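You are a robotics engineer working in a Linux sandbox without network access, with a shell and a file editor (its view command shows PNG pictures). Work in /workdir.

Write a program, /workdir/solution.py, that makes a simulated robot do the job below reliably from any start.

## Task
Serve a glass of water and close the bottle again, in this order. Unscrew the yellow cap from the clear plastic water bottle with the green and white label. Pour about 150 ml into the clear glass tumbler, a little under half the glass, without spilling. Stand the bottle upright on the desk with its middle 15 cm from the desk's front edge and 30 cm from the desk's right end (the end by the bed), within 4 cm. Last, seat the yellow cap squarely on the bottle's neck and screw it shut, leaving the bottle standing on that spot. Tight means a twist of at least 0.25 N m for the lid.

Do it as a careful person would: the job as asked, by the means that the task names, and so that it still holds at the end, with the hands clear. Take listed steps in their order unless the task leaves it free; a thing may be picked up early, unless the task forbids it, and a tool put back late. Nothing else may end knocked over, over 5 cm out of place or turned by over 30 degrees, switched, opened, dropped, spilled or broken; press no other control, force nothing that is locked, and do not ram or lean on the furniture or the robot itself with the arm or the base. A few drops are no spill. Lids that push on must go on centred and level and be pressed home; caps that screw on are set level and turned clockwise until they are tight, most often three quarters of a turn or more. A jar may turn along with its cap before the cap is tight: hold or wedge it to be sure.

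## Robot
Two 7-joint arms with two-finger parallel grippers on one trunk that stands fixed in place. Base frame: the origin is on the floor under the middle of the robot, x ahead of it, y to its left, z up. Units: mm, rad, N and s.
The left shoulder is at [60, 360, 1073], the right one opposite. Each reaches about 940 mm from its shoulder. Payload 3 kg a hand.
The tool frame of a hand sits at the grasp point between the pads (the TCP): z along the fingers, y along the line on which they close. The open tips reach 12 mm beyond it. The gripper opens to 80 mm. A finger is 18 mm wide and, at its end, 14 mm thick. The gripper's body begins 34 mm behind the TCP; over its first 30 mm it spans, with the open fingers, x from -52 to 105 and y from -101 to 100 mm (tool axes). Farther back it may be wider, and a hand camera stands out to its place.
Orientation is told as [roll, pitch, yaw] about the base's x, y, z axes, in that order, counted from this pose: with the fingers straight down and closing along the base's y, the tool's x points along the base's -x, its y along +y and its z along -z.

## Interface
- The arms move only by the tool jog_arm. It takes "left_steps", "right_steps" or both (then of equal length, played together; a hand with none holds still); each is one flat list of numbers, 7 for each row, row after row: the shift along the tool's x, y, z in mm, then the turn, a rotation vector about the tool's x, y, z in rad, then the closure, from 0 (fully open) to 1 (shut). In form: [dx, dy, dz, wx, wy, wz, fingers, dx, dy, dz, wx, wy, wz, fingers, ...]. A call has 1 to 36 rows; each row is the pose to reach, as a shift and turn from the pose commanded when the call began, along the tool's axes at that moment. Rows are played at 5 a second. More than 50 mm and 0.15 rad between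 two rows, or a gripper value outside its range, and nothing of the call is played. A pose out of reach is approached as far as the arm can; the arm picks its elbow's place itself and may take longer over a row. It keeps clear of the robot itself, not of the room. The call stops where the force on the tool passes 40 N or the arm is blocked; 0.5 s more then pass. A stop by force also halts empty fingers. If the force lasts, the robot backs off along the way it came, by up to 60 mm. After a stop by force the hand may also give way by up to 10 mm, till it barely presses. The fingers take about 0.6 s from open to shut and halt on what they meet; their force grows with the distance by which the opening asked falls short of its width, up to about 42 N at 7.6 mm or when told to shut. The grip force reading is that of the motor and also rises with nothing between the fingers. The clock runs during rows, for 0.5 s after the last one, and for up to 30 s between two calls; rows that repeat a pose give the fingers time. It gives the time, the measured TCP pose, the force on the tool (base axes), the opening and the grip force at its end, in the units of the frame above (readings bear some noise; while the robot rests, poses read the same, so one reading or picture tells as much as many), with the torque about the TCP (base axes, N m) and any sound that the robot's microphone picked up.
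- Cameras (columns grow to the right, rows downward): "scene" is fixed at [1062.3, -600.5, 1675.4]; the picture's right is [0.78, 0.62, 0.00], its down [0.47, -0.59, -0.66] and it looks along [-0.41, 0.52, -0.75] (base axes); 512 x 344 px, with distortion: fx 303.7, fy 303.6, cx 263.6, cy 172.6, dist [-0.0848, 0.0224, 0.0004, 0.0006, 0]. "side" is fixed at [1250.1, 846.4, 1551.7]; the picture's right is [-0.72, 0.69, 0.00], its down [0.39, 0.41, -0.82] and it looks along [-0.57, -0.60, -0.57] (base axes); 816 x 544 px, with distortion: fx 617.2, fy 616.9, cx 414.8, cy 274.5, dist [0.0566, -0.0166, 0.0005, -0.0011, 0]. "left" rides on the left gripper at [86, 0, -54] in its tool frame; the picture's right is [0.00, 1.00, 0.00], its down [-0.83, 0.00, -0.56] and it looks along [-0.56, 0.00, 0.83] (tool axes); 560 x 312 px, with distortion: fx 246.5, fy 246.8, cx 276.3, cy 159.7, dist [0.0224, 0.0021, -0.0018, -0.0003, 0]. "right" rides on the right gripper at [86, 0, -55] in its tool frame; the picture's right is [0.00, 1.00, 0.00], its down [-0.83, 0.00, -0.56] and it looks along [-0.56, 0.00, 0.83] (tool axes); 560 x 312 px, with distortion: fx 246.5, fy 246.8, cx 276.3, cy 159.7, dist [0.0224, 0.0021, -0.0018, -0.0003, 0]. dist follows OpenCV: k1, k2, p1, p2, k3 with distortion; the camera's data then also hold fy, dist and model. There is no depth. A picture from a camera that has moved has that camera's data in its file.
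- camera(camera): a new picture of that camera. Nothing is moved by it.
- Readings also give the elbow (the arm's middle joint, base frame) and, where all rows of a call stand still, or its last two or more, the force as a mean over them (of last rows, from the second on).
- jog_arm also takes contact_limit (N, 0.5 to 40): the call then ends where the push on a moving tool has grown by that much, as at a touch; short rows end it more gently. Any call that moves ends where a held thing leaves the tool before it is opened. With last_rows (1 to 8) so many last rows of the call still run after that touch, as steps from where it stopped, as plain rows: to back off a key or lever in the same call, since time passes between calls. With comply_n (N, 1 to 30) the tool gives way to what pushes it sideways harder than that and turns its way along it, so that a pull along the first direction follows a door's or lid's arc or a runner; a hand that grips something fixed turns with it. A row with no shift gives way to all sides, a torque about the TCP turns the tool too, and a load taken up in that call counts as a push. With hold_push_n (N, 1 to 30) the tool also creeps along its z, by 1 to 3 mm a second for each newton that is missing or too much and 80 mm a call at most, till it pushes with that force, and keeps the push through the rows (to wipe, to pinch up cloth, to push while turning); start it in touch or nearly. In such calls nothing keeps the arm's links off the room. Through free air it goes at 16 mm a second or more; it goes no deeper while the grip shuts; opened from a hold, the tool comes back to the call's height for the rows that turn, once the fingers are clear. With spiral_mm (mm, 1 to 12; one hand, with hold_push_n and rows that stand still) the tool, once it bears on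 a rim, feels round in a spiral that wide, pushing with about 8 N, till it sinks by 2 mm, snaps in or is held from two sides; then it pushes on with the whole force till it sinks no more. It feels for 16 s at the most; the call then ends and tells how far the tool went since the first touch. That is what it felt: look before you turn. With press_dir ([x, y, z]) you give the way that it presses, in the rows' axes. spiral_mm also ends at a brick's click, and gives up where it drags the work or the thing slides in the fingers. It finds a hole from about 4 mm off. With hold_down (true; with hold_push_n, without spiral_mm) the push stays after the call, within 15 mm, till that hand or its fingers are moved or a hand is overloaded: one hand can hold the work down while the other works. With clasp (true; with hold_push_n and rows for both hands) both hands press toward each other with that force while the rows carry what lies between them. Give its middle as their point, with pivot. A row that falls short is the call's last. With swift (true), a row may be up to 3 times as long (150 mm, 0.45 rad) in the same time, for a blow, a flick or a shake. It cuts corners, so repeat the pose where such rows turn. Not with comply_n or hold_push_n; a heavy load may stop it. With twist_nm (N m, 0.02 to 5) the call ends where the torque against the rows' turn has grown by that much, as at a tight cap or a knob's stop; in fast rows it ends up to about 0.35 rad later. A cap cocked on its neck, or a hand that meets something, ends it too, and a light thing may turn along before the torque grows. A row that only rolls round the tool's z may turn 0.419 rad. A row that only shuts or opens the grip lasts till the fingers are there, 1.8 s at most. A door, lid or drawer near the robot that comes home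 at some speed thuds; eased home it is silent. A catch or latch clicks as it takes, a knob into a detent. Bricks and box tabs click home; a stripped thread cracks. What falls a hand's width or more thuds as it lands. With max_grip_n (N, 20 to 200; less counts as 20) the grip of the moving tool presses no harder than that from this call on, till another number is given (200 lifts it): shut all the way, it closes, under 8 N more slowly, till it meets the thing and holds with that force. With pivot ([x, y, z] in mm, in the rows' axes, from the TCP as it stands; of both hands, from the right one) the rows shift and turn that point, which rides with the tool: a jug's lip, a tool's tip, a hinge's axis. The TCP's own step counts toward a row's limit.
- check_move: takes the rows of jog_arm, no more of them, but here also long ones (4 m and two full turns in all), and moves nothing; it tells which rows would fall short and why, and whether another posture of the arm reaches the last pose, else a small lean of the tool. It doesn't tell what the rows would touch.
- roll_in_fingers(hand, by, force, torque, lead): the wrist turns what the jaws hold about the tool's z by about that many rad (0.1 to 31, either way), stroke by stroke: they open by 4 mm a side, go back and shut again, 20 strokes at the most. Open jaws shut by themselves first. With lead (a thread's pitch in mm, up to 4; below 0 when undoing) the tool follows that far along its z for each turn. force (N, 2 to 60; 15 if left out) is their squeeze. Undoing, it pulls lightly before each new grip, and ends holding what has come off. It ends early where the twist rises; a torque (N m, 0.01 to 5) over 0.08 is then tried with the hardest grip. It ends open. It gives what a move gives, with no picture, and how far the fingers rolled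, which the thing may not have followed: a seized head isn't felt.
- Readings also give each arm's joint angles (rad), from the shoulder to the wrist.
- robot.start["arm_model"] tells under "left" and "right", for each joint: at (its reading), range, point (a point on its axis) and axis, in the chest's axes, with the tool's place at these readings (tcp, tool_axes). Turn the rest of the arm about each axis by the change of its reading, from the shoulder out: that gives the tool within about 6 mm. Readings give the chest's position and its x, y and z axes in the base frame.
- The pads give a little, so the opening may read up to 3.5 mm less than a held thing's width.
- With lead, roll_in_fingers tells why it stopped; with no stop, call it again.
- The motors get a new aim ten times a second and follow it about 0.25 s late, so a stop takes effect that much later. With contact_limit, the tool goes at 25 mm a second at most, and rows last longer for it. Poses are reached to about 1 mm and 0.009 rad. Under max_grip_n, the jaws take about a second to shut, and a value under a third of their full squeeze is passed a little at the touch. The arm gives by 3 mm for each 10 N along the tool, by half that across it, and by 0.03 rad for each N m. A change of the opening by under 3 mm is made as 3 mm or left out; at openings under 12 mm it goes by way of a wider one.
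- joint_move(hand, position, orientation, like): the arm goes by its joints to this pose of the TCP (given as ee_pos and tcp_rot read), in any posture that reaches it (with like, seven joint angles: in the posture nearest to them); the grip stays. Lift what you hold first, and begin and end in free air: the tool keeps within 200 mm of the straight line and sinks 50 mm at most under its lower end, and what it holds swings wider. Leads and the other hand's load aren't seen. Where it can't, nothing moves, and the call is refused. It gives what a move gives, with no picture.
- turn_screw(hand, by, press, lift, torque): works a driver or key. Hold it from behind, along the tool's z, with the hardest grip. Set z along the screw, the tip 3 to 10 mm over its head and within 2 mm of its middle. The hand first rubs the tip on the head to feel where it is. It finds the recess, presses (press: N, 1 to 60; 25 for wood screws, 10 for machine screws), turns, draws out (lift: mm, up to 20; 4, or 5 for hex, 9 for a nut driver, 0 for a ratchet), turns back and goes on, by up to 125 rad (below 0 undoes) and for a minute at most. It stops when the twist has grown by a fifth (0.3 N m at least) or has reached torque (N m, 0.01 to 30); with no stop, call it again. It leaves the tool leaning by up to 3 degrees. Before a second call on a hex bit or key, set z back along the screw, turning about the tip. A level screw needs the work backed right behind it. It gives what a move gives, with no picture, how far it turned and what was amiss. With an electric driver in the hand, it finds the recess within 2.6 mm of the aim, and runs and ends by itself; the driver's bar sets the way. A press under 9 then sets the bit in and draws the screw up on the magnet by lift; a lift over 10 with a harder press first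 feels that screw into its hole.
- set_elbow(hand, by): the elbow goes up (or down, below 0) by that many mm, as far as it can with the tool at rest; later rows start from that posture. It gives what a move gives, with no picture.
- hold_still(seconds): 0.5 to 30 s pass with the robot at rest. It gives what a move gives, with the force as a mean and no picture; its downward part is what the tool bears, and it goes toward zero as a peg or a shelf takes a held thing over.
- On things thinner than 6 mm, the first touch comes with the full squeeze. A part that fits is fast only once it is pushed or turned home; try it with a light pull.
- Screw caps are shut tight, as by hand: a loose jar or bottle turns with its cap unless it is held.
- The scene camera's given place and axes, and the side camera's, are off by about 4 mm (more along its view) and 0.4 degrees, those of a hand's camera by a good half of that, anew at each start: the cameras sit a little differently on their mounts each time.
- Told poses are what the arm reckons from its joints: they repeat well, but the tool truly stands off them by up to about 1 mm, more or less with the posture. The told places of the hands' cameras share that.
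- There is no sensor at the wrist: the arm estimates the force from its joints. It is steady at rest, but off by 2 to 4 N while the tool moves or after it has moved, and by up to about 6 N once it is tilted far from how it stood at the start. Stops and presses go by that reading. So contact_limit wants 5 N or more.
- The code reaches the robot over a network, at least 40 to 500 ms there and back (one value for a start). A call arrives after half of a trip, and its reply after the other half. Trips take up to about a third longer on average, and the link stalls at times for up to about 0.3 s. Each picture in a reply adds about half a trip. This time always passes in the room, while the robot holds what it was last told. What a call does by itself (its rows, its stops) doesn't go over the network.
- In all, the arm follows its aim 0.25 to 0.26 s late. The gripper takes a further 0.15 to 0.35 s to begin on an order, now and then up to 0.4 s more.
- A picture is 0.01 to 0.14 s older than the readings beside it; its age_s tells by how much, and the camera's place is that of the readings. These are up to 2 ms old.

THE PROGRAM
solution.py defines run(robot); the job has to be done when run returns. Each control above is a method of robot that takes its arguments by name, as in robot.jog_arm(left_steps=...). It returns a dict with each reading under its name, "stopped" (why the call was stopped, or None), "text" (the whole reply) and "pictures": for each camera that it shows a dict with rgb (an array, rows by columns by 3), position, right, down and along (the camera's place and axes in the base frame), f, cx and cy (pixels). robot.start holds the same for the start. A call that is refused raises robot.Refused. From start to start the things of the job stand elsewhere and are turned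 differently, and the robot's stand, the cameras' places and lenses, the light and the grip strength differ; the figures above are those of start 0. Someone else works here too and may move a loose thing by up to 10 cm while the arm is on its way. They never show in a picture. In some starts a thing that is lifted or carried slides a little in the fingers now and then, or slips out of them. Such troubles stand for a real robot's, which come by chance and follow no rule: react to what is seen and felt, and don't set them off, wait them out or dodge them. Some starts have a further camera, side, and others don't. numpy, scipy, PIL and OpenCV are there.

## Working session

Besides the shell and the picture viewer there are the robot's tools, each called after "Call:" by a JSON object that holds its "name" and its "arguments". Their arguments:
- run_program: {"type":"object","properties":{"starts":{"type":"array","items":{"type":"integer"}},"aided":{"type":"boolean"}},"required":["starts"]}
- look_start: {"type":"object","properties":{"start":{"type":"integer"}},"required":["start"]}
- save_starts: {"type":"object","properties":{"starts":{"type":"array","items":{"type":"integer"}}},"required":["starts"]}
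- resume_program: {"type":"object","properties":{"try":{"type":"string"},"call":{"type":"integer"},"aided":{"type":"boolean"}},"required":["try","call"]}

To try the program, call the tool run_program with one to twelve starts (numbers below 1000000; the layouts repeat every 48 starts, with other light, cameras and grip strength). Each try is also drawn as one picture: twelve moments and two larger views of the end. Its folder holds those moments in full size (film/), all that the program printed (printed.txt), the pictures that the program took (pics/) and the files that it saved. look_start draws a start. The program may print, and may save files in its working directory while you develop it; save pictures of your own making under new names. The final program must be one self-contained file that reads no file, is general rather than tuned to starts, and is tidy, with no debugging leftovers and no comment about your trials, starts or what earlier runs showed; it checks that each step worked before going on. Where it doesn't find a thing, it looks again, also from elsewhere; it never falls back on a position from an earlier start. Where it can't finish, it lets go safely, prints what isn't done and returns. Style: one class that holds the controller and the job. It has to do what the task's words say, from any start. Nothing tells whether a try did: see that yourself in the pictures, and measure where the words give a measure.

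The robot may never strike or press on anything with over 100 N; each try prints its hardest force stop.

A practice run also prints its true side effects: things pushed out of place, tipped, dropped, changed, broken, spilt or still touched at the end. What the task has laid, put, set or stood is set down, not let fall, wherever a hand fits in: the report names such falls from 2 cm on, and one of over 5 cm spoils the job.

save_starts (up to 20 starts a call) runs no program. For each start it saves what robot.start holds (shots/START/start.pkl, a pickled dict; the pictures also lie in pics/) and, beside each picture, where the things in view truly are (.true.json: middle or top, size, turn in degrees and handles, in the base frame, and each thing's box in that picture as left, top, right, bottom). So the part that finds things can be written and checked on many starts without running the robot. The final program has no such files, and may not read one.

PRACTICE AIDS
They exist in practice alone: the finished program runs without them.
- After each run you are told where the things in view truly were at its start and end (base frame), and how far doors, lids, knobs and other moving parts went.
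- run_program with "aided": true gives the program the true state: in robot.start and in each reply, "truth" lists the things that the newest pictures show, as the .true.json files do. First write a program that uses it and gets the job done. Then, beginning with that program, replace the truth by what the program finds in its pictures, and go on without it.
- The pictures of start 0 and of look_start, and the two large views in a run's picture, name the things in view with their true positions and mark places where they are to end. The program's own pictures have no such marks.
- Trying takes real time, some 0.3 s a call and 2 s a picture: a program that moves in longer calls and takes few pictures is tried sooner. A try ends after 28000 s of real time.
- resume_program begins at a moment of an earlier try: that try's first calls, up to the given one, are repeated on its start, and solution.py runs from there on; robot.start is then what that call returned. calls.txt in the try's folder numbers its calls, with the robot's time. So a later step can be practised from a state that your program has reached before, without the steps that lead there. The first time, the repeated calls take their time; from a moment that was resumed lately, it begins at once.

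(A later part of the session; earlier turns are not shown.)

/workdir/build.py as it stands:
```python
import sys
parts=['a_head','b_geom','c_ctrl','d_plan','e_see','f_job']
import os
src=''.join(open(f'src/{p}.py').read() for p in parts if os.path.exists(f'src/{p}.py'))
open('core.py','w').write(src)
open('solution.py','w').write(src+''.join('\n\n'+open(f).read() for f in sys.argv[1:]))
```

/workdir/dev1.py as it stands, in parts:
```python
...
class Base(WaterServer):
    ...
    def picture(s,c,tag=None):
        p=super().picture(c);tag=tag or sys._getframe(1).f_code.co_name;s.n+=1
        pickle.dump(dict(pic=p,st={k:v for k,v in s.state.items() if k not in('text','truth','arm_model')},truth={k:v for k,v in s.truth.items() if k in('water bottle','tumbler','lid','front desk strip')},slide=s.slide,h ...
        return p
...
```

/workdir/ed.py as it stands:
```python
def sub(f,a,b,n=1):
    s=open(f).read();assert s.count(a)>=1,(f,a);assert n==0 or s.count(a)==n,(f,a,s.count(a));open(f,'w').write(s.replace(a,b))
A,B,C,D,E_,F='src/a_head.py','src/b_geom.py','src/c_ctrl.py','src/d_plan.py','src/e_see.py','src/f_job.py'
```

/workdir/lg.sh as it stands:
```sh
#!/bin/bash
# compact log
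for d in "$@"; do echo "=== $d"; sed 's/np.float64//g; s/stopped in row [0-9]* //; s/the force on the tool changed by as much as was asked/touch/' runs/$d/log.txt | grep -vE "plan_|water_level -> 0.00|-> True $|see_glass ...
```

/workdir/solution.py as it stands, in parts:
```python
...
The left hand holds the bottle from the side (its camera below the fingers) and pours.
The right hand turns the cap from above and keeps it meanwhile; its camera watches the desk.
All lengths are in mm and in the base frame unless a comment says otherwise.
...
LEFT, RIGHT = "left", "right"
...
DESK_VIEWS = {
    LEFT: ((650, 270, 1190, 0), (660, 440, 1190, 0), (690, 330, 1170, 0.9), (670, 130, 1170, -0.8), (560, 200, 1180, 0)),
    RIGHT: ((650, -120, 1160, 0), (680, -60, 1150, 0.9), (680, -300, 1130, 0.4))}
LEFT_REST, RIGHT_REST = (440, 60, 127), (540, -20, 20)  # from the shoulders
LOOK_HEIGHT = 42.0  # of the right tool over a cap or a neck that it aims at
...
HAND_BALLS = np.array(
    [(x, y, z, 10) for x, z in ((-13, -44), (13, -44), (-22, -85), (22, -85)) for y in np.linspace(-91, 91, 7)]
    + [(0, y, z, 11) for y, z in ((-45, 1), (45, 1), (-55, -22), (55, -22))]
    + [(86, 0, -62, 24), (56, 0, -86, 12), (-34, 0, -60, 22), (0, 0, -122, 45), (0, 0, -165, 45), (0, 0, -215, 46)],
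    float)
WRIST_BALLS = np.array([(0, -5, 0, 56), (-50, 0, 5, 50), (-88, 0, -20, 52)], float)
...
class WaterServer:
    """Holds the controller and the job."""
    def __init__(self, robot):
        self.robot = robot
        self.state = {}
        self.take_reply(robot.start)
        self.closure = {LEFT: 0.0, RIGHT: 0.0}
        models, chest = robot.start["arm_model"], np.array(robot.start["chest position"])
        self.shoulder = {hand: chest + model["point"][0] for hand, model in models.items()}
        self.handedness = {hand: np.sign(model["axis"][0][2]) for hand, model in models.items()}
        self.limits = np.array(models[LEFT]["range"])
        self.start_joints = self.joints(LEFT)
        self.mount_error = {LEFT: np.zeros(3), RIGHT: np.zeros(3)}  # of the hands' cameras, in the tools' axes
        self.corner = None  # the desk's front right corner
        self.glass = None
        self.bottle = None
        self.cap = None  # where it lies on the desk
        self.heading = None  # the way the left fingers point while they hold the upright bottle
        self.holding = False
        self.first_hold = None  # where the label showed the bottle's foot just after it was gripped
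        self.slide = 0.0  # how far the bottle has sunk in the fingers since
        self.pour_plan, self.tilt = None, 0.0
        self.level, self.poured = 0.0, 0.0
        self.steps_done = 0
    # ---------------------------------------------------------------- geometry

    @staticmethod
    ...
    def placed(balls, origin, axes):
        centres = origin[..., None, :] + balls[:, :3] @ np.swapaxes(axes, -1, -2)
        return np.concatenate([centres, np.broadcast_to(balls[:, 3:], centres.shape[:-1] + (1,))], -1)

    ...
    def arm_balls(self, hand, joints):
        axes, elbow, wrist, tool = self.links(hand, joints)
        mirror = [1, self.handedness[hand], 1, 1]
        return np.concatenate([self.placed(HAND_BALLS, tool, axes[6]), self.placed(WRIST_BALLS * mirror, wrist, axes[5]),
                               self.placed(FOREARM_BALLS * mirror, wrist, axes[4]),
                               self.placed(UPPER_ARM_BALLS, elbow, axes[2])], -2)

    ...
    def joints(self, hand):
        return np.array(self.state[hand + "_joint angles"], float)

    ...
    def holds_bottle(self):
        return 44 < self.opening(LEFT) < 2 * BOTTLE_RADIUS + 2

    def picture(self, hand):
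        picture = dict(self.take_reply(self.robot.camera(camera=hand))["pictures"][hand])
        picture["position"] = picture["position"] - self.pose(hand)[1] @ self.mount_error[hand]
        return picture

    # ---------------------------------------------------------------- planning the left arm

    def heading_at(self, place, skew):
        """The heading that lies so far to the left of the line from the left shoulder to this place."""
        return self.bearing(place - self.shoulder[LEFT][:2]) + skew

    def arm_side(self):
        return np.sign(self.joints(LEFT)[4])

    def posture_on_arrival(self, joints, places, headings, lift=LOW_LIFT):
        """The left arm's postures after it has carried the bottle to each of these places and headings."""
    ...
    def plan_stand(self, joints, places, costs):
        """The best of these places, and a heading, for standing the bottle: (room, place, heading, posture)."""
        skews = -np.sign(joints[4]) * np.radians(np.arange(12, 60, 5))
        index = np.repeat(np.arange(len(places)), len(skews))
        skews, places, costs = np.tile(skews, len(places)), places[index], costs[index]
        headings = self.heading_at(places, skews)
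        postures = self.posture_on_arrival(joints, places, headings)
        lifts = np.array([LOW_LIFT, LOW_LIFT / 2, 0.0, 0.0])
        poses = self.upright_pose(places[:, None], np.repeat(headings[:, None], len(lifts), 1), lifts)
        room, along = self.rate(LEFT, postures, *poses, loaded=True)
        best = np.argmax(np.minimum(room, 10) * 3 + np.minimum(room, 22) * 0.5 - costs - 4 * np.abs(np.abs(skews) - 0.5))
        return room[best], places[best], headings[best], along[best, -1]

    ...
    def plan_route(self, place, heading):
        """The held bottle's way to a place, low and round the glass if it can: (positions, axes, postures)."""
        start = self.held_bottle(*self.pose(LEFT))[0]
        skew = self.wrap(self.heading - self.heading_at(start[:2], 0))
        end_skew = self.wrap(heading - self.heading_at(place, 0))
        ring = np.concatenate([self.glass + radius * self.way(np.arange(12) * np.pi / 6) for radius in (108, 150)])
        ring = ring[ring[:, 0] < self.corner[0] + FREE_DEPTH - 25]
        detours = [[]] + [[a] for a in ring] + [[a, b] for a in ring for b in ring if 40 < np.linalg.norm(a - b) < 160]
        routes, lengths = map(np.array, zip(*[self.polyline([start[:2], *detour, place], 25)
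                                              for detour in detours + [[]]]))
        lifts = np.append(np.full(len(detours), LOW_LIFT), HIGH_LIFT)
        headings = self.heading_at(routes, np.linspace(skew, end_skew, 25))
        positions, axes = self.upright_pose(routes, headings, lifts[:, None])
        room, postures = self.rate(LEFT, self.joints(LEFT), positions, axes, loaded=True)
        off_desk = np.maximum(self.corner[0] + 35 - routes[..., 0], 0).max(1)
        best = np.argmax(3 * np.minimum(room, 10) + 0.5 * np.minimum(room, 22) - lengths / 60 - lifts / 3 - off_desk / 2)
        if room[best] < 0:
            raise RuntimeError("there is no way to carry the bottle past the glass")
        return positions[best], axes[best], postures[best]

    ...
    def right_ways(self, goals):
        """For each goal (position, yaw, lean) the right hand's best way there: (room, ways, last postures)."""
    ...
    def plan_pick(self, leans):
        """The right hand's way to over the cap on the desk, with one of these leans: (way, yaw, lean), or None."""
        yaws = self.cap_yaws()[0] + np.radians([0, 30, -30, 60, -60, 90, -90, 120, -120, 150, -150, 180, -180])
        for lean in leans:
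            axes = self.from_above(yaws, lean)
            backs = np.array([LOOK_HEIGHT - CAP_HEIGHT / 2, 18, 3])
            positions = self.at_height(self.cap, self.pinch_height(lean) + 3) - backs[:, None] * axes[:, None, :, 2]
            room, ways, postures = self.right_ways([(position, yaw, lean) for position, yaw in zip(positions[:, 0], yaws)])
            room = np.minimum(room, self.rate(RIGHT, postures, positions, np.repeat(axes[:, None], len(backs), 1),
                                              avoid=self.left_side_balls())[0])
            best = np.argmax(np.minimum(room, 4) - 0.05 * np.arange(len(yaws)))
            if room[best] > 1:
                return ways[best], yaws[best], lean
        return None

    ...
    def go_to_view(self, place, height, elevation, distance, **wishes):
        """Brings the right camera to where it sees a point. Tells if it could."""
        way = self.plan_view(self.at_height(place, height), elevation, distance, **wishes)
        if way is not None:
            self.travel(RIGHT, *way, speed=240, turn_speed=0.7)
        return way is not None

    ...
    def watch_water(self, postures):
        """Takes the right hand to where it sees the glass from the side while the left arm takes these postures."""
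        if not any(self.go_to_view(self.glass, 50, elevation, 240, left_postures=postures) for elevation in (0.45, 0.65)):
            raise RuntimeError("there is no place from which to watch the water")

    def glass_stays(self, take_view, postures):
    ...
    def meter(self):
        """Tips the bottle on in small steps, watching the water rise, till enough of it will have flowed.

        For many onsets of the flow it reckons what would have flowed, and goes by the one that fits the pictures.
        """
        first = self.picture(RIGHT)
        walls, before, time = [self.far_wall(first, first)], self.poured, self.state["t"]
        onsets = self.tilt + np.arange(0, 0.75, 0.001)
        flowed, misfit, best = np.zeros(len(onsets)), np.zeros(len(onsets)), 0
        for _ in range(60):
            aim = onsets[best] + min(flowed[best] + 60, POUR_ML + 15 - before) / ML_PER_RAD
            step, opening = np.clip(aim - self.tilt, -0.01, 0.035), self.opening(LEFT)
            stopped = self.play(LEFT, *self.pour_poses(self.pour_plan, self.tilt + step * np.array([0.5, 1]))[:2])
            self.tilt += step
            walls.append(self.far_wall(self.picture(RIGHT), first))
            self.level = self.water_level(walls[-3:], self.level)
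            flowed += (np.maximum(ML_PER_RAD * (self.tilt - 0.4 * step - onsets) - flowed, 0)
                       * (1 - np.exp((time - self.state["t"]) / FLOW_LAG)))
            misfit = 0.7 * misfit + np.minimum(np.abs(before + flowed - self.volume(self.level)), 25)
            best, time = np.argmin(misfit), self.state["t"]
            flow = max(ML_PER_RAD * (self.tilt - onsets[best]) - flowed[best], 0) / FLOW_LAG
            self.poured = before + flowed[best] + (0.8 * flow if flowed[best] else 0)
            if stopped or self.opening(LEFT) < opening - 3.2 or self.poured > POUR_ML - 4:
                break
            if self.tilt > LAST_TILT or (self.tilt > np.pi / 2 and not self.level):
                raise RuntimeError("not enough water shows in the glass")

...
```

```bash
cd /workdir && for n in 48 188 425 510 619 991; do sed -n "${n}p" solution.py; done; python3 - <<'EOF'
from ed import *
sub(D,'''    def arm_side(self):
        return np.sign(self.joints(LEFT)[4])

''','')
sub(A,"The right hand turns the cap from above and keeps it meanwhile; its camera watches the desk.","The right hand turns the cap from above and lays it aside meanwhile; its camera watches the desk and the water.")
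sub(A,'''    LEFT: ((650, 270, 1190, 0), (660, 440, 1190, 0), (690, 330, 1170, 0.9), (670, 130, 1170, -0.8), (560, 200, 1180, 0)),
''','''    LEFT: ((650, 270, 1190, 0), (660, 440, 1190, 0), (690, 330, 1170, 0.9), (670, 130, 1170, -0.8),
           (560, 200, 1180, 0)),
''')
sub(A,"        self.steps_done = 0\n","        self.steps_done = 0\n\n")
sub(B,'''        return np.concatenate([self.placed(HAND_BALLS, tool, axes[6]), self.placed(WRIST_BALLS * mirror, wrist, axes[5]),
''','''        return np.concatenate([self.placed(HAND_BALLS, tool, axes[6]),
                               self.placed(WRIST_BALLS * mirror, wrist, axes[5]),
''')
sub(D,'''        best = np.argmax(np.minimum(room, 10) * 3 + np.minimum(room, 22) * 0.5 - costs - 4 * np.abs(np.abs(skews) - 0.5))
''','''        costs = costs + 4 * np.abs(np.abs(skews) - 0.5)
        best = np.argmax(3 * np.minimum(room, 10) + 0.5 * np.minimum(room, 22) - costs)
''')
sub(D,'''        best = np.argmax(3 * np.minimum(room, 10) + 0.5 * np.minimum(room, 22) - lengths / 60 - lifts / 3 - off_desk / 2)
''','''        costs = lengths / 60 + lifts / 3 + off_desk / 2
        best = np.argmax(3 * np.minimum(room, 10) + 0.5 * np.minimum(room, 22) - costs)
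''')
sub(D,'''            room, ways, postures = self.right_ways([(position, yaw, lean) for position, yaw in zip(positions[:, 0], yaws)])
''','''            room, ways, postures = self.right_ways([(above, yaw, lean) for above, yaw in zip(positions[:, 0], yaws)])
''')
sub(F,'''        if not any(self.go_to_view(self.glass, 50, elevation, 240, left_postures=postures) for elevation in (0.45, 0.65)):
            raise RuntimeError("there is no place from which to watch the water")
''','''        for elevation in (0.45, 0.65):
            if self.go_to_view(self.glass, 50, elevation, 240, left_postures=postures):
                return
        raise RuntimeError("there is no place from which to watch the water")
''')
sub(F,"(0.8 * flow if flowed[best] else 0)","(0.4 * flow if flowed[best] else 0)")
sub(D,"    # ---------------------------------------------------------------- planning the left arm","\n    # ---------------------------------------------------------------- planning the left arm") if not open(C).read().endswith('\n\n') else None
EOF
python3 build.py; grep -n -B2 -A1 -- '# -------' solution.py | head -70; sed -n 80,200p mock.py | cut -c1-220
```

```text
    LEFT: ((650, 270, 1190, 0), (660, 440, 1190, 0), (690, 330, 1170, 0.9), (670, 130, 1170, -0.8), (560, 200, 1180, 0)),
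        return np.concatenate([self.placed(HAND_BALLS, tool, axes[6]), self.placed(WRIST_BALLS * mirror, wrist, axes[5]),
        best = np.argmax(np.minimum(room, 10) * 3 + np.minimum(room, 22) * 0.5 - costs - 4 * np.abs(np.abs(skews) - 0.5))
        best = np.argmax(3 * np.minimum(room, 10) + 0.5 * np.minimum(room, 22) - lengths / 60 - lifts / 3 - off_desk / 2)
            room, ways, postures = self.right_ways([(position, yaw, lean) for position, yaw in zip(positions[:, 0], yaws)])
        if not any(self.go_to_view(self.glass, 50, elevation, 240, left_postures=postures) for elevation in (0.45, 0.65)):
100-        self.steps_done = 0
101-
102:    # ---------------------------------------------------------------- geometry
103-
--
172-        return self.hold_pose(self.at_height(place, lift), self.turn(2, heading))
173-
174:    # ---------------------------------------------------------------- the arms' model
175-
--
233-        return self.follow(LEFT, seed, path[0][None], path[1][None])[0][0, -1]
234-
235:    # ---------------------------------------------------------------- clearances
236-
--
287-        return np.minimum(np.minimum(room, ease), 40 - 25 * misses).min(1), postures
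288-
289:    # ---------------------------------------------------------------- the controller
290-
--
379-        return picture
380-
381:    # ---------------------------------------------------------------- planning the left arm
382-
--
536-        return max(scores, key=scores.get)
537-
538:    # ---------------------------------------------------------------- planning the right arm
539-
--
679-
680-
681:    # ---------------------------------------------------------------- seeing
682-
--
894-        return np.pi * max(level - WELL_FLOOR, 0) * (low * low + low * high + high * high) / 3000
895-
896:    # ---------------------------------------------------------------- finding things
897-
--
1078-        raise RuntimeError("the cap on the bottle is not to be seen")
1079-
1080:    # ---------------------------------------------------------------- handling the bottle
1081-
--
1204-            raise RuntimeError("the bottle cannot be tipped back")
1205-
1206:    # ---------------------------------------------------------------- handling the cap
1207-
--
1353-        return False
1354-
1355:    # ---------------------------------------------------------------- the job
1356-
        if h==LEFT and m.bheld and 'bottle' in e and m.foot[2]>790 and m.axes[2,2]>.99:
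            e['bottle']-=1
            if e['bottle']<0: e.pop('bottle');m.bheld=None;m.foot[2]=780;m.open[h]=51.;m.limp=True;m.notes.append('bottle fell')
        if h==LEFT and m.bheld and 'glass' in e:
            e['glass'][0]-=1
            if e['glass'][0]<0:
                d=e.pop('glass')[1];g=m.w.glass+d
                if np.linalg.norm(g-m.foot[:2])>150 and 45<g[0]-m.w.corner[0]<240 and np.linalg.norm(g-m.w.corner-SPOT_FROM_CORNER)>100: m.w.glass=g;m.notes.append('glass moved')
    def joint_move(m,hand,position,orientation,like=None):
        A=Rotation.from_euler('xyz',orientation).as_matrix()@FINGERS_DOWN;p=np.array(position)
        q,miss=m.w.follow(hand,np.array(like),np.repeat((p-m.off[hand])[None,None],4,1),np.repeat(A[None,None],4,1));m.note('swingmiss',-miss[0,-1])
        q0=m.q[hand]
        for s in np.linspace(0,1,12): m.q[hand]=q0+s*(q[0,-1]-q0);m.step(hand)
        m.cmd[hand]=m.pose(hand);m.flow(5);return m.reply(None)
    def roll_in_fingers(m,hand,by,force=15,torque=None,lead=None):
        p,A=m.pose(hand);m.flow(25);m.note('capaim',-np.linalg.norm(p[:2]-m.foot[:2]))
        if by<0:
            m.cap=m.cappos();m.capon=False;m.cheld=(A.T@(m.cap-p),A.T);m.open[hand]=31.;goal=p+[0,0,8];dq=-1.9;why='it has come off its thread and is still held'
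        else: m.cheld=None;m.capon=True;m.open[hand]=48.;goal=p-[0,0,3];dq=.6;why='the twist at the wrist rose to the torque asked for'
        m.q[hand][6]+=dq;m.q[hand]=m.w.follow(hand,m.q[hand],(goal-m.off[hand])[None,None],m.pose(hand)[1][None,None])[0][0,0];m.cmd[hand]=m.pose(hand);m.step(hand)
        return m.reply(why,**{'fingers rolled':by*.5})
    def hold_still(m,seconds): m.flow(seconds+.85);return m.reply(None)
    def camera(m,camera):
        m.flow(.35);p,A=m.pose(camera if camera in m.q else RIGHT)
        pic=dict(rgb=np.zeros((8,8,3),np.uint8),position=p+A@[86,0,-55],right=A@[0,1,0],down=A@[-.83,0,-.56],along=A@[-.56,0,.83],f=246.5,cx=276.,cy=160.)
        pic['A']=A;pic['hand']=camera;pic['true']=pic['position'].copy();pic['position']=pic['position']+A@m.bias[camera];return dict(m.reply(None),pictures={camera:pic})

def seeing(m,cls):
    def vis(s,p,P):
        u,v=s.project(p,P)
        if not(8<u<552 and 8<v<304 and (P-p['position'])@p['along']>20): return False
        if p['hand']==RIGHT:
            ray=P+np.linspace(0,1,40)[:,None]*(p['true']-P);ray=ray[np.linalg.norm(ray-P,axis=1)>45]
            if len(ray) and m.w.gap_between(np.column_stack([ray,np.zeros(len(ray))]),np.vstack([m.w.arm_balls(LEFT,m.q[LEFT]),m.w.placed(BOTTLE_BALLS,m.foot,m.axes)]))<0: return False
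        return True
    def found(s,p,P,places,tol=5):
        x=P[:2]+(p['position']-p['true'])[:2]+m.rng.normal(0,.4,2)
        return (x,.85) if vis(s,p,P) and np.linalg.norm(places[:,:2]-x,axis=1).min()<tol else (places[m.rng.integers(len(places)),:2],.2)
    class T(cls):
        def see_corner(s,p): return m.w.corner+6+m.rng.normal(0,3,2),.9
        def see_glass(s,ps,places):
            def one(p):
                x=m.w.glass+(p['position']-p['true'])[:2]+m.rng.normal(0,.4,2);sh=np.mean([vis(s,p,P) for P in m.w.at_height(m.w.glass+38*m.w.way(np.arange(12)*np.pi/6),92)])
                return (x,.75*sh) if sh>.3 and np.linalg.norm(places-x,axis=1).min()<5 else (places[m.rng.integers(len(places))],.2)
            return max(map(one,ps),key=lambda r:r[1])
        def see_cap(s,p,places,bottom,top):
            c=m.cappos();return found(s,p,c,places) if (c[2]>900)==(bottom>100) and not m.cheld else (places[0],.1)
        def see_ring(s,p,g): return found(s,p,m.foot+m.axes[:,2]*201,g[None],20)
        def see_hollow(s,p,pl): return m.capaxes[2,2]<0
        def see_gap(s,p,pl): return 0. if m.capon else min(12,m.cap[2]-989.5) if m.cheld and np.linalg.norm(m.cap[:2]-m.foot[:2])<8 else 12.
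        def sight_held_bottle(s,*a):
            s.picture(LEFT);f,A=s.held_bottle(*s.pose(LEFT));d=(m.foot-f)@A-[0,0,s.slide]+[6,(m.bias[LEFT]-s.mount_error[LEFT])[1],0];return d,.8 if abs(d[2])<12 else .2
        def see_label(s,p,feet,step):
            x,c=found(s,p,m.foot+[0,0,65],feet);return np.append(x,780),c
        def far_wall(s,*a): return np.zeros((len(LEVELS),1,3))
        def water_level(s,*a): return np.interp(m.vol,[s.volume(h) for h in range(11,90)],range(11,90))+m.rng.normal(0,1) if m.vol>8 else 0.
        def picture(s,c): return WaterServer.picture(s,c)
    return T
if __name__=='__main__':
    import io,contextlib
    os.makedirs('/tmp/mock',exist_ok=True)
    ev=eval(sys.argv[2]) if len(sys.argv)>2 else (lambda i:{})
    for i in eval(sys.argv[1]):
        src=open('core.py').read()+open('dev1.py').read().replace("open('log.txt'",f"open('/tmp/mock/log{i}.txt'").replace('class Traced(Base)','class Traced(SEE(Base))')
        m=Mock(i,ev(i));t=time.time();S=dict(SEE=lambda c:seeing(m,c));exec(compile(src,'solution.py','exec'),S)
        w=S['Traced'](m);out=io.StringIO()
        try:
            with contextlib.redirect_stdout(out): w.serve()
            res='ok' if w.steps_done==4 and m.capon and not m.bheld and 'shows' not in out.getvalue() else 'FAIL';m.notes.append(out.getvalue().replace('\n',' '))
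        except Exception as e: res='FAIL '+repr(e)+' @'+'<'.join(f'{f.name}:{f.lineno}' for f in traceback.extract_tb(e.__traceback__)[::-1][:4])
        m.note('off',-np.linalg.norm(m.foot[:2]-m.w.corner-SPOT_FROM_CORNER));m.note('vol',-abs(m.vol-150))
        lim=dict(ldesk=3,rdesk=-3,lglass=3,rglass=3,arms=9,bglass=5,lbottle=-6,rbottle=2,lmiss=-2,rmiss=-2,swingmiss=-2,capedge=20,capglass=40,drop=-4,capdrop=-14,capaim=-4,off=-32,vol=-18,bedge=-20)
        print(i,res,f't={m.t:.0f} calls={m.calls} cpu={time.time()-t:.0f} vol={m.vol:.0f} off={-m.worst["off"][0]}',{k:v for k,v in m.worst.items() if v[0]<lim[k]},*m.notes,flush=True)
```

```bash
cd /workdir && python3 - <<'EOF'
from ed import *
s=open(D).read().rstrip('\n')+'\n';open(D,'w').write(s)
sub('mock.py',"def picture(s,c): return WaterServer.picture(s,c)","def picture(s,c,tag=None): return WaterServer.picture(s,c)")
EOF
python3 build.py; grep -n -B3 -- '- seeing' solution.py; awk 'length>120' solution.py | wc -l; python3 build.py dev1.py; timeout 500 python3 mock.py "[27,33,3]" 2>&1 | cut -c1-250
```

```text
677-                return ways[best]
678-        return None
679-
680:    # ---------------------------------------------------------------- seeing
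0
27 ok t=240 calls=145 cpu=3 vol=146 off=4 {} 
33 ok t=233 calls=142 cpu=2 vol=145 off=17 {} 
3 ok t=244 calls=148 cpu=3 vol=145 off=2 {} 
```

Call:
{"name": "run_program", "arguments": {"starts": [27,28,29,30,32,33,34,35,48,49,50,51], "aided": true}}

```text
start 27: the program ran to its end; ended at 364 s after 195 calls; force stops 0; side effects: none; picture: runs/021_start27/film.png
truly, at the start (base frame, mm): water bottle middle [778.0, 266.0, 886.0], turned -158.0 degrees; tumbler middle [765.0, 109.0, 826.0], turned -163.0 degrees; front desk strip top [755.0, 185.0, 780.0], turned -90.0 degrees; lid middle [778.0, 266.0, 990.0], turned -158.0 degrees
truly, at the end (base frame, mm): water bottle middle [779.0, -171.0, 886.0], turned -169.0 degrees; tumbler middle [765.0, 109.0, 826.0], turned -163.0 degrees; front desk strip top [755.0, 185.0, 780.0], turned -90.0 degrees; lid middle [779.0, -171.0, 990.0], turned -130.0 degrees
truly, parts that move: lower blue folder cover turns from 0 (shut) to 178 (open) degrees: -0 at the start, -0 to -0 on the way, -0 at the end; upper blue folder cover turns from 0 (shut) to 178 (open) degrees: -0 at the start, -0 to -0 on the way, -0 at the end; socket one switch turns from -11 (shut) to 11 (open) degrees: -11 at the start, -11 to -11 on the way, -11 at the end; number pad zero key slides from 0 (shut) to 3 (open) mm: -0 at the start, -0 to -0 on the way, -0 at the end; right key slides from 0 (shut) to 3 (open) mm: -0 at the start, -0 to -0 on the way, -0 at the end; number pad dot key slides from 0 (shut) to 3 (open) mm: -0 at the start, -0 to -0 on the way, -0 at the end; number pad enter key slides from 0 (shut) to 3 (open) mm: -0 at the start, -0 to -0 on the way, -0 at the end; number pad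 one key slides from 0 (shut) to 3 (open) mm: -0 at the start, -0 to -0 on the way, -0 at the end
end 4 151 56.0

start 28: the program ran to its end; ended at 239 s after 152 calls; force stops 0; side effects: none; picture: runs/021_start28/film.png
truly, at the start (base frame, mm): water bottle middle [815.0, 398.0, 886.0], turned 126.0 degrees; tumbler middle [871.0, -114.0, 826.0], turned 74.0 degrees; front desk strip top [755.0, 135.0, 780.0], turned -90.0 degrees; lid middle [815.0, 398.0, 990.0], turned 126.0 degrees
truly, at the end (base frame, mm): water bottle middle [766.0, -223.0, 886.0], turned 98.0 degrees; tumbler middle [871.0, -114.0, 826.0], turned 74.0 degrees; front desk strip top [755.0, 135.0, 780.0], turned -90.0 degrees; lid middle [766.0, -223.0, 990.0], turned 158.0 degrees
truly, parts that move: lower blue folder cover turns from 0 (shut) to 178 (open) degrees: -0 at the start, -0 to -0 on the way, -0 at the end; upper blue folder cover turns from 0 (shut) to 178 (open) degrees: -0 at the start, -0 to -0 on the way, -0 at the end; yellow folder cover turns from 0 (shut) to 178 (open) degrees: -0 at the start, -0 to -0 on the way, -0 at the end; socket one switch turns from -11 (shut) to 11 (open) degrees: -11 at the start, -11 to -11 on the way, -11 at the end; socket two switch turns from -11 (shut) to 11 (open) degrees: -11 at the start, -11 to -11 on the way, -11 at the end; socket three switch turns from -11 (shut) to 11 (open) degrees: -11 at the start, -11 to -11 on the way, -11 at the end; number pad zero key slides from 0 (shut) to 3 (open) mm: -0 at the start, -0 to -0 on the way, -0 at the end; right key slides from 0 (shut) to 3 (open) mm: -0 at the start, -0 to -0 on the way, -0 at the end
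end 4 148 54.0

start 29: the program ran to its end; ended at 237 s after 153 calls; force stops 0; side effects: none; picture: runs/021_start29/film.png
truly, at the start (base frame, mm): water bottle middle [699.0, 268.0, 886.0], turned -131.0 degrees; tumbler middle [778.0, 132.0, 826.0], turned -152.0 degrees; front desk strip top [755.0, 185.0, 780.0], turned -90.0 degrees; lid middle [699.0, 268.0, 990.0], turned -131.0 degrees
truly, at the end (base frame, mm): water bottle middle [772.0, -181.0, 886.0], turned -153.0 degrees; tumbler middle [778.0, 132.0, 826.0], turned -151.0 degrees; front desk strip top [755.0, 185.0, 780.0], turned -90.0 degrees; lid middle [772.0, -181.0, 990.0], turned -76.0 degrees
truly, parts that move: number pad zero key slides from 0 (shut) to 3 (open) mm: -0 at the start, -0 to -0 on the way, -0 at the end; right key slides from 0 (shut) to 3 (open) mm: -0 at the start, -0 to -0 on the way, -0 at the end; number pad dot key slides from 0 (shut) to 3 (open) mm: -0 at the start, -0 to -0 on the way, -0 at the end; down key slides from 0 (shut) to 3 (open) mm: -0 at the start, -0 to -0 on the way, -0 at the end; number pad enter key slides from 0 (shut) to 3 (open) mm: -0 at the start, -0 to -0 on the way, -0 at the end; number pad one key slides from 0 (shut) to 3 (open) mm: -0 at the start, -0 to -0 on the way, -0 at the end; number pad two key slides from 0 (shut) to 3 (open) mm: -0 at the start, -0 to -0 on the way, -0 at the end; number pad three key slides from 0 (shut) to 3 (open) mm: -0 at the start, -0 to -0 on the way, -0 at the end
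end 4 147 53.5

start 30: the program ran to its end; ended at 252 s after 154 calls; force stops 0; side effects: none; picture: runs/021_start30/film.png
truly, at the start (base frame, mm): water bottle middle [781.0, 362.0, 886.0], turned -3.0 degrees; tumbler middle [687.0, 72.0, 826.0], turned -19.0 degrees; front desk strip top [755.0, 235.0, 780.0], turned -90.0 degrees; lid middle [781.0, 362.0, 990.0], turned -3.0 degrees
truly, at the end (base frame, mm): water bottle middle [776.0, -134.0, 886.0], turned -47.0 degrees; tumbler middle [687.0, 72.0, 826.0], turned -18.0 degrees; front desk strip top [755.0, 235.0, 780.0], turned -90.0 degrees; lid middle [776.0, -134.0, 990.0], turned -79.0 degrees
truly, parts that move: lower blue folder cover turns from 0 (shut) to 178 (open) degrees: -0 at the start, -0 to -0 on the way, -0 at the end; upper blue folder cover turns from 0 (shut) to 178 (open) degrees: -0 at the start, -0 to -0 on the way, -0 at the end; socket one switch turns from -11 (shut) to 11 (open) degrees: -11 at the start, -11 to -11 on the way, -11 at the end; yellow folder cover turns from 0 (shut) to 178 (open) degrees: -0 at the start, -0 to -0 on the way, -0 at the end; number pad zero key slides from 0 (shut) to 3 (open) mm: -0 at the start, -0 to -0 on the way, -0 at the end; left key slides from 0 (shut) to 3 (open) mm: -0 at the start, -0 to -0 on the way, -0 at the end; right ctrl key slides from 0 (shut) to 3 (open) mm: -0 at the start, -0 to -0 on the way, -0 at the end; number pad enter key slides from 0 (shut) to 3 (open) mm: -0 at the start, -0 to -0 on the way, -0 at the end
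end 4 147 53.0

start 32: the program ran to its end; ended at 242 s after 165 calls; force stops 0; side effects: none; picture: runs/021_start32/film.png
truly, at the start (base frame, mm): water bottle middle [728.0, 312.0, 886.0], turned 113.0 degrees; tumbler middle [715.0, 112.0, 826.0], turned 57.0 degrees; front desk strip top [705.0, 235.0, 780.0], turned -90.0 degrees; lid middle [728.0, 312.0, 990.0], turned 113.0 degrees
truly, at the end (base frame, mm): water bottle middle [725.0, -135.0, 886.0], turned 71.0 degrees; tumbler middle [715.0, 112.0, 826.0], turned 57.0 degrees; front desk strip top [705.0, 235.0, 780.0], turned -90.0 degrees; lid middle [725.0, -135.0, 990.0], turned 152.0 degrees
truly, parts that move: lower blue folder cover turns from 0 (shut) to 178 (open) degrees: -0 at the start, -0 to -0 on the way, -0 at the end; upper blue folder cover turns from 0 (shut) to 178 (open) degrees: -0 at the start, -0 to -0 on the way, -0 at the end; socket one switch turns from -11 (shut) to 11 (open) degrees: -11 at the start, -11 to -11 on the way, -11 at the end; number pad zero key slides from 0 (shut) to 3 (open) mm: -0 at the start, -0 to -0 on the way, -0 at the end; right key slides from 0 (shut) to 3 (open) mm: -0 at the start, -0 to -0 on the way, -0 at the end; number pad dot key slides from 0 (shut) to 3 (open) mm: -0 at the start, -0 to -0 on the way, -0 at the end; down key slides from 0 (shut) to 3 (open) mm: -0 at the start, -0 to -0 on the way, -0 at the end; left key slides from 0 (shut) to 3 (open) mm: -0 at the start, -0 to -0 on the way, -0 at the end
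end 4 147 53.5

start 33: the program ran to its end; ended at 255 s after 143 calls; force stops 0; side effects: none; picture: runs/021_start33/film.png
truly, at the start (base frame, mm): water bottle middle [824.0, 237.0, 886.0], turned -154.0 degrees; tumbler middle [914.0, -44.0, 826.0], turned 58.0 degrees; front desk strip top [805.0, 185.0, 780.0], turned -90.0 degrees; lid middle [824.0, 237.0, 990.0], turned -154.0 degrees
truly, at the end (base frame, mm): water bottle middle [809.0, -177.0, 886.0], turned -168.0 degrees; tumbler middle [914.0, -44.0, 826.0], turned 58.0 degrees; front desk strip top [805.0, 185.0, 780.0], turned -90.0 degrees; lid middle [809.0, -177.0, 990.0], turned -106.0 degrees
truly, parts that move: lower blue folder cover turns from 0 (shut) to 178 (open) degrees: -0 at the start, -0 to -0 on the way, -0 at the end; upper blue folder cover turns from 0 (shut) to 178 (open) degrees: -0 at the start, -0 to -0 on the way, -0 at the end; yellow folder cover turns from 0 (shut) to 178 (open) degrees: -0 at the start, -0 to -0 on the way, -0 at the end; number pad zero key slides from 0 (shut) to 3 (open) mm: -0 at the start, -0 to -0 on the way, -0 at the end; number pad enter key slides from 0 (shut) to 3 (open) mm: -0 at the start, -0 to -0 on the way, -0 at the end
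end 4 148 53.5

start 34: the program ran to its end; ended at 280 s after 169 calls; force stops 0; side effects: none; picture: runs/021_start34/film.png
truly, at the start (base frame, mm): water bottle middle [771.0, 469.0, 886.0], turned 51.0 degrees; tumbler middle [751.0, -114.0, 826.0], turned -14.0 degrees; front desk strip top [755.0, 135.0, 780.0], turned -90.0 degrees; lid middle [771.0, 469.0, 990.0], turned 51.0 degrees
truly, at the end (base frame, mm): water bottle middle [745.0, -236.0, 886.0], turned 22.0 degrees; tumbler middle [751.0, -114.0, 826.0], turned -14.0 degrees; front desk strip top [755.0, 135.0, 780.0], turned -90.0 degrees; lid middle [745.0, -236.0, 990.0], turned 76.0 degrees
truly, parts that move: lower blue folder cover turns from 0 (shut) to 178 (open) degrees: -0 at the start, -0 to -0 on the way, -0 at the end; upper blue folder cover turns from 0 (shut) to 178 (open) degrees: -0 at the start, -0 to -0 on the way, -0 at the end; yellow folder cover turns from 0 (shut) to 178 (open) degrees: -0 at the start, -0 to -0 on the way, -0 at the end; socket two switch turns from -11 (shut) to 11 (open) degrees: -11 at the start, -11 to -11 on the way, -11 at the end; socket one switch turns from -11 (shut) to 11 (open) degrees: -11 at the start, -11 to -11 on the way, -11 at the end; socket three switch turns from -11 (shut) to 11 (open) degrees: -11 at the start, -11 to -11 on the way, -11 at the end; socket four switch turns from -11 (shut) to 11 (open) degrees: -11 at the start, -11 to -11 on the way, -11 at the end; number pad zero key slides from 0 (shut) to 3 (open) mm: -0 at the start, -0 to -0 on the way, -0 at the end
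end 4 154 56.0

start 35: the program ran to its end; ended at 255 s after 170 calls; force stops 0; side effects: none; picture: runs/021_start35/film.png
truly, at the start (base frame, mm): water bottle middle [675.0, 292.0, 886.0], turned -25.0 degrees; tumbler middle [819.0, -22.0, 826.0], turned 101.0 degrees; front desk strip top [755.0, 185.0, 780.0], turned -90.0 degrees; lid middle [675.0, 292.0, 990.0], turned -25.0 degrees
truly, at the end (base frame, mm): water bottle middle [771.0, -183.0, 886.0], turned -64.0 degrees; tumbler middle [819.0, -22.0, 826.0], turned 101.0 degrees; front desk strip top [755.0, 185.0, 780.0], turned -90.0 degrees; lid middle [771.0, -183.0, 990.0], turned 55.0 degrees
truly, parts that move: lower blue folder cover turns from 0 (shut) to 178 (open) degrees: -0 at the start, -0 to -0 on the way, -0 at the end; upper blue folder cover turns from 0 (shut) to 178 (open) degrees: -0 at the start, -0 to -0 on the way, -0 at the end; yellow folder cover turns from 0 (shut) to 178 (open) degrees: -0 at the start, -0 to -0 on the way, -0 at the end; number pad zero key slides from 0 (shut) to 3 (open) mm: -0 at the start, -0 to -0 on the way, -0 at the end; right key slides from 0 (shut) to 3 (open) mm: -0 at the start, -0 to -0 on the way, -0 at the end; number pad dot key slides from 0 (shut) to 3 (open) mm: -0 at the start, -0 to -0 on the way, -0 at the end; down key slides from 0 (shut) to 3 (open) mm: -0 at the start, -0 to -0 on the way, -0 at the end; left key slides from 0 (shut) to 3 (open) mm: -0 at the start, -0 to -0 on the way, -0 at the end
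end 4 149 54.5

start 48: the program ran to its end; ended at 250 s after 148 calls; force stops 0; side effects: none; picture: runs/021_start48/film.png
truly, at the start (base frame, mm): water bottle middle [736.0, 247.0, 886.0], turned 19.0 degrees; tumbler middle [823.0, -245.0, 826.0], turned 112.0 degrees; front desk strip top [705.0, 135.0, 780.0], turned -90.0 degrees; lid middle [736.0, 247.0, 990.0], turned 18.0 degrees
truly, at the end (base frame, mm): water bottle middle [725.0, -228.0, 886.0], turned 4.0 degrees; tumbler middle [823.0, -245.0, 826.0], turned 112.0 degrees; front desk strip top [705.0, 135.0, 780.0], turned -90.0 degrees; lid middle [725.0, -228.0, 990.0], turned 31.0 degrees
truly, parts that move: lower blue folder cover turns from 0 (shut) to 178 (open) degrees: -0 at the start, -0 to -0 on the way, -0 at the end; upper blue folder cover turns from 0 (shut) to 178 (open) degrees: -0 at the start, -0 to -0 on the way, -0 at the end; yellow folder cover turns from 0 (shut) to 178 (open) degrees: -0 at the start, -0 to -0 on the way, -0 at the end; left key slides from 0 (shut) to 3 (open) mm: -0 at the start, -0 to -0 on the way, -0 at the end; down key slides from 0 (shut) to 3 (open) mm: -0 at the start, -0 to -0 on the way, -0 at the end; right key slides from 0 (shut) to 3 (open) mm: -0 at the start, -0 to -0 on the way, -0 at the end; number pad zero key slides from 0 (shut) to 3 (open) mm: -0 at the start, -0 to -0 on the way, -0 at the end; up key slides from 0 (shut) to 3 (open) mm: -0 at the start, -0 to -0 on the way, -0 at the end
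end 4 146 53.5

start 49: the program ran to its end; ended at 299 s after 160 calls; force stops 0; side effects: none; picture: runs/021_start49/film.png
truly, at the start (base frame, mm): water bottle middle [833.0, 457.0, 886.0], turned -2.0 degrees; tumbler middle [650.0, -120.0, 826.0], turned -91.0 degrees; front desk strip top [755.0, 185.0, 780.0], turned -90.0 degrees; lid middle [833.0, 457.0, 990.0], turned -2.0 degrees
truly, at the end (base frame, mm): water bottle middle [772.0, -173.0, 886.0], turned -49.0 degrees; tumbler middle [650.0, -120.0, 826.0], turned -91.0 degrees; front desk strip top [755.0, 185.0, 780.0], turned -90.0 degrees; lid middle [772.0, -173.0, 990.0], turned 24.0 degrees
truly, parts that move: lower blue folder cover turns from 0 (shut) to 178 (open) degrees: -0 at the start, -0 to -0 on the way, -0 at the end; upper blue folder cover turns from 0 (shut) to 178 (open) degrees: -0 at the start, -0 to -0 on the way, -0 at the end; socket one switch turns from -11 (shut) to 11 (open) degrees: -11 at the start, -11 to -11 on the way, -11 at the end; socket two switch turns from -11 (shut) to 11 (open) degrees: -11 at the start, -11 to -11 on the way, -11 at the end; socket three switch turns from -11 (shut) to 11 (open) degrees: -11 at the start, -11 to -11 on the way, -11 at the end; socket four switch turns from -11 (shut) to 11 (open) degrees: -11 at the start, -11 to -11 on the way, -11 at the end; number pad zero key slides from 0 (shut) to 3 (open) mm: -0 at the start, -0 to -0 on the way, -0 at the end; yellow folder cover turns from 0 (shut) to 178 (open) degrees: -0 at the start, -0 to -0 on the way, -0 at the end
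end 4 151 55.0

start 50: the program ran to its end; ended at 239 s after 146 calls; force stops 0; side effects: none; picture: runs/021_start50/film.png
truly, at the start (base frame, mm): water bottle middle [656.0, 274.0, 886.0], turned 113.0 degrees; tumbler middle [811.0, 20.0, 826.0], turned -140.0 degrees; front desk strip top [755.0, 185.0, 780.0], turned -90.0 degrees; lid middle [656.0, 274.0, 990.0], turned 113.0 degrees
truly, at the end (base frame, mm): water bottle middle [772.0, -182.0, 886.0], turned 101.0 degrees; tumbler middle [811.0, 20.0, 826.0], turned -139.0 degrees; front desk strip top [755.0, 185.0, 780.0], turned -90.0 degrees; lid middle [772.0, -182.0, 990.0], turned 127.0 degrees
truly, parts that move: lower blue folder cover turns from 0 (shut) to 178 (open) degrees: -0 at the start, -0 to -0 on the way, -0 at the end; upper blue folder cover turns from 0 (shut) to 178 (open) degrees: -0 at the start, -0 to -0 on the way, -0 at the end; yellow folder cover turns from 0 (shut) to 178 (open) degrees: -0 at the start, -0 to -0 on the way, -0 at the end; number pad zero key slides from 0 (shut) to 3 (open) mm: -0 at the start, -0 to -0 on the way, -0 at the end; right key slides from 0 (shut) to 3 (open) mm: -0 at the start, -0 to -0 on the way, -0 at the end; down key slides from 0 (shut) to 3 (open) mm: -0 at the start, -0 to -0 on the way, -0 at the end; left key slides from 0 (shut) to 3 (open) mm: -0 at the start, -0 to -0 on the way, -0 at the end; right ctrl key slides from 0 (shut) to 3 (open) mm: -0 at the start, -0 to -0 on the way, -0 at the end
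end 4 148 54.0

start 51: the program ran to its end; ended at 248 s after 169 calls; force stops 0; side effects: none; picture: runs/021_start51/film.png
truly, at the start (base frame, mm): water bottle middle [664.0, 468.0, 886.0], turned -72.0 degrees; tumbler middle [865.0, -62.0, 826.0], turned -135.0 degrees; front desk strip top [755.0, 185.0, 780.0], turned -90.0 degrees; lid middle [664.0, 468.0, 990.0], turned -72.0 degrees
truly, at the end (base frame, mm): water bottle middle [771.0, -178.0, 886.0], turned -109.0 degrees; tumbler middle [865.0, -62.0, 826.0], turned -135.0 degrees; front desk strip top [755.0, 185.0, 780.0], turned -90.0 degrees; lid middle [771.0, -178.0, 990.0], turned -52.0 degrees
truly, parts that move: lower blue folder cover turns from 0 (shut) to 178 (open) degrees: -0 at the start, -0 to -0 on the way, -0 at the end; upper blue folder cover turns from 0 (shut) to 178 (open) degrees: -0 at the start, -0 to -0 on the way, -0 at the end; yellow folder cover turns from 0 (shut) to 178 (open) degrees: -0 at the start, -0 to -0 on the way, -0 at the end; number pad zero key slides from 0 (shut) to 3 (open) mm: -0 at the start, -0 to -0 on the way, -0 at the end; right key slides from 0 (shut) to 3 (open) mm: -0 at the start, -0 to -0 on the way, -0 at the end; number pad dot key slides from 0 (shut) to 3 (open) mm: -0 at the start, -0 to -0 on the way, -0 at the end; number pad enter key slides from 0 (shut) to 3 (open) mm: -0 at the start, -0 to -0 on the way, -0 at the end; number pad one key slides from 0 (shut) to 3 (open) mm: -0 at the start, -0 to -0 on the way, -0 at the end
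end 4 150 55.0
```

```bash
cd /workdir && python3 af.py 'runs/021_*' | cut -c1-90; for d in runs/021_*; do echo "$d: $(grep -c regrip $d/log.txt) regrips, $(grep -c 'left the tool' $d/log.txt) drops, $(grep -c thud $d/log.txt) thud, $(grep -c '!!' $d/log.txt) moved"; done; ./lg.sh 021_start27 | grep -vE "water_level|see_gap" | sed -n 25,110p
```

```text
runs/021_start27 last 51.5 after(vs first) 56.5 vs last 56.5 154
runs/021_start28 last 52.5 after(vs first) 53.5 vs last 54.0 143
runs/021_start29 last 51.5 after(vs first) 53.0 vs last 63.0 141
runs/021_start30 last 51.0 after(vs first) 51.5 vs last 53.0 135
runs/021_start32 last 52.5 after(vs first) 53.5 vs last 52.0 143
runs/021_start33 last 51.5 after(vs first) 55.5 vs last 52.0 150
runs/021_start34 last 54.0 after(vs first) 55.0 vs last 16.0 149
runs/021_start35 last 52.0 after(vs first) 54.5 vs last 54.5 147
runs/021_start48 last 50.5 after(vs first) 54.0 vs last 52.0 145
runs/021_start49 last 53.0 after(vs first) 59.5 vs last 55.0 166
runs/021_start50 last 52.5 after(vs first) 53.5 vs last 52.5 143
runs/021_start51 last 52.5 after(vs first) 53.5 vs last 54.0 143
runs/021_start27: 3 regrips, 2 drops, 1 thud, 0 moved
runs/021_start28: 1 regrips, 0 drops, 0 thud, 0 moved
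runs/021_start29: 1 regrips, 0 drops, 0 thud, 0 moved
runs/021_start30: 1 regrips, 0 drops, 0 thud, 0 moved
runs/021_start32: 2 regrips, 0 drops, 0 thud, 0 moved
runs/021_start33: 1 regrips, 0 drops, 0 thud, 0 moved
runs/021_start34: 2 regrips, 0 drops, 0 thud, 0 moved
runs/021_start35: 3 regrips, 0 drops, 0 thud, 0 moved
runs/021_start48: 1 regrips, 0 drops, 0 thud, 0 moved
runs/021_start49: 1 regrips, 0 drops, 0 thud, 0 moved
runs/021_start50: 1 regrips, 0 drops, 0 thud, 0 moved
runs/021_start51: 2 regrips, 0 drops, 0 thud, 0 moved
put_cap_down t=130.2 [ 751.4 -361.6]
>> t 134.2 heard: thud | (right hand): the held thing left the tool L [675.0, 37.1, 915.9] 57.7 R [727.6, -236.3, 834.4] 24.9
#19 put_cap_down -> False 
put_cap_down t=134.2 [ 751.4 -361.6]
#19 put_cap_down -> False 
find_cap t=139.7 (0, 0, -160, 160, 0, -320, 320)
#20 see_cap -> ([ 717.6 -205. ], 0.70) true [716.0, -201.0, 786.0] 0
#21 see_cap -> ([ 716.5 -202.8], 0.56) true [716.0, -201.0, 786.0] 0
#21 see_hollow -> False 
#21 find_cap -> top 
#22 see_cap -> ([ 715.6 -202.2], 0.95) true [716.0, -201.0, 786.0] 0
put_cap_down t=158.0 [ 751.4 -361.6]
>> t 160.4 (right hand): the held thing left the tool L [675.0, 36.7, 916.1] 57.7 R [746.7, -341.3, 820.0] 12.5
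#22 put_cap_down -> False 
find_cap t=163.6 (0, 0, -160, 160, 0, -320, 320)
#23 see_cap -> ([ 727.9 -255.4], 0.85) true [728.0, -254.0, 786.0] 0
#24 see_cap -> ([ 727.5 -256. ], 0.87) true [728.0, -254.0, 786.0] 0
#24 see_hollow -> False 
#24 find_cap -> top 
#25 see_cap -> ([ 727.5 -255.7], 0.97) true [728.0, -254.0, 786.0] 0
put_cap_down t=181.9 [ 751.4 -361.6]
>> t 186.4 (right hand): touch L [674.9, 37.2, 916.0] 57.7 R [752.0, -361.3, 795.8] 30.4
#26 see_cap -> ([ 752.8 -361.6], 0.98) true [753.0, -360.0, 786.0] 0
carry t=189.5 [672.6  43.7] -0.80
#28 sight_held_bottle -> ([ 7.1  0.8 -4.7], 0.91) open 57.7 true [-1.6  0.4 -3.3] 0
#30 sight_held_bottle -> ([ 7.2 -1.7 -5.4], 0.59) open 57.7 true [-1.4 -0.5 -3.5] 59
#48 meter -> None poured 151 level 56.0 152
#50 sight_held_bottle -> ([ 7.1 -0.4 -6. ], 0.92) open 57.7 true [-0.6 -0.1 -3.6] 1
regrip t=244.7
>> t 248.8 (left hand): touch L [670.0, 46.2, 915.7] 57.7 R [767.1, -17.6, 923.4] 55.4
#51 sight_bottle -> True true [674.0, 45.0, 886.0] 0 own [673.2  44.7]
#52 sight_bottle -> True true [674.0, 45.0, 886.0] 0 own [673.6  44.5]
#53 sight_held_bottle -> ([ 6.4  0.  -1.4], 0.87) open 57.4 true [0.2 0.5 0.2] 0
#53 pour -> None poured 151 level 56.0 152
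carry t=260.8 [ 771.4 -181.6] -1.12
#54 sight_held_bottle -> ([ 6.4  0.6 -2.4], 0.80) open 56.5 true [ 1.  -0.1 -1.2] 1
regrip t=280.1
>> t 283.6 (left hand): touch L [770.2, -177.7, 913.5] 56.5 R [766.4, -129.3, 1158.5] 55.4
#55 sight_bottle -> True true [779.0, -171.0, 886.0] 0 own [ 778.2 -172.2]
#56 sight_bottle -> True true [779.0, -171.0, 886.0] 0 own [ 778.7 -172.2]
#57 sight_held_bottle -> ([ 4.9  0.2 -0.1], 0.90) open 56.5 true [-1.9  0.7  1.2] 0
#58 see_cap -> ([ 752.8 -361.3], 0.97) true [753.0, -360.0, 786.0] 0
#59 see_ring -> ([ 778.6 -171.6], 0.66) true [779.0, -171.0, 887.0] 0 lid [777.0, -172.0, 1021.0]
#60 see_ring -> ([ 778.4 -172.1], 0.69) true [779.0, -171.0, 887.0] 0 lid [779.0, -171.0, 1013.0]
>> t 318.0 (right hand): touch L [777.6, -168.7, 911.2] 56.5 R [778.3, -171.6, 999.8] 31.0
>> t 346.9 fingers rolled: 4.503 | strokes: 4 | stopped: the twist at the wrist rose to the torque asked for L [777.7, -168.7, 910.8] 56.0 R [779.3, -171.9, 997.3] 47.8
#62 see_cap -> ([ 778.2 -171.5], 0.82) true [779.0, -171.0, 990.0] 0
#63 see_cap -> ([ 778.9 -172.5], 0.85) true [779.0, -171.0, 990.0] 0
```

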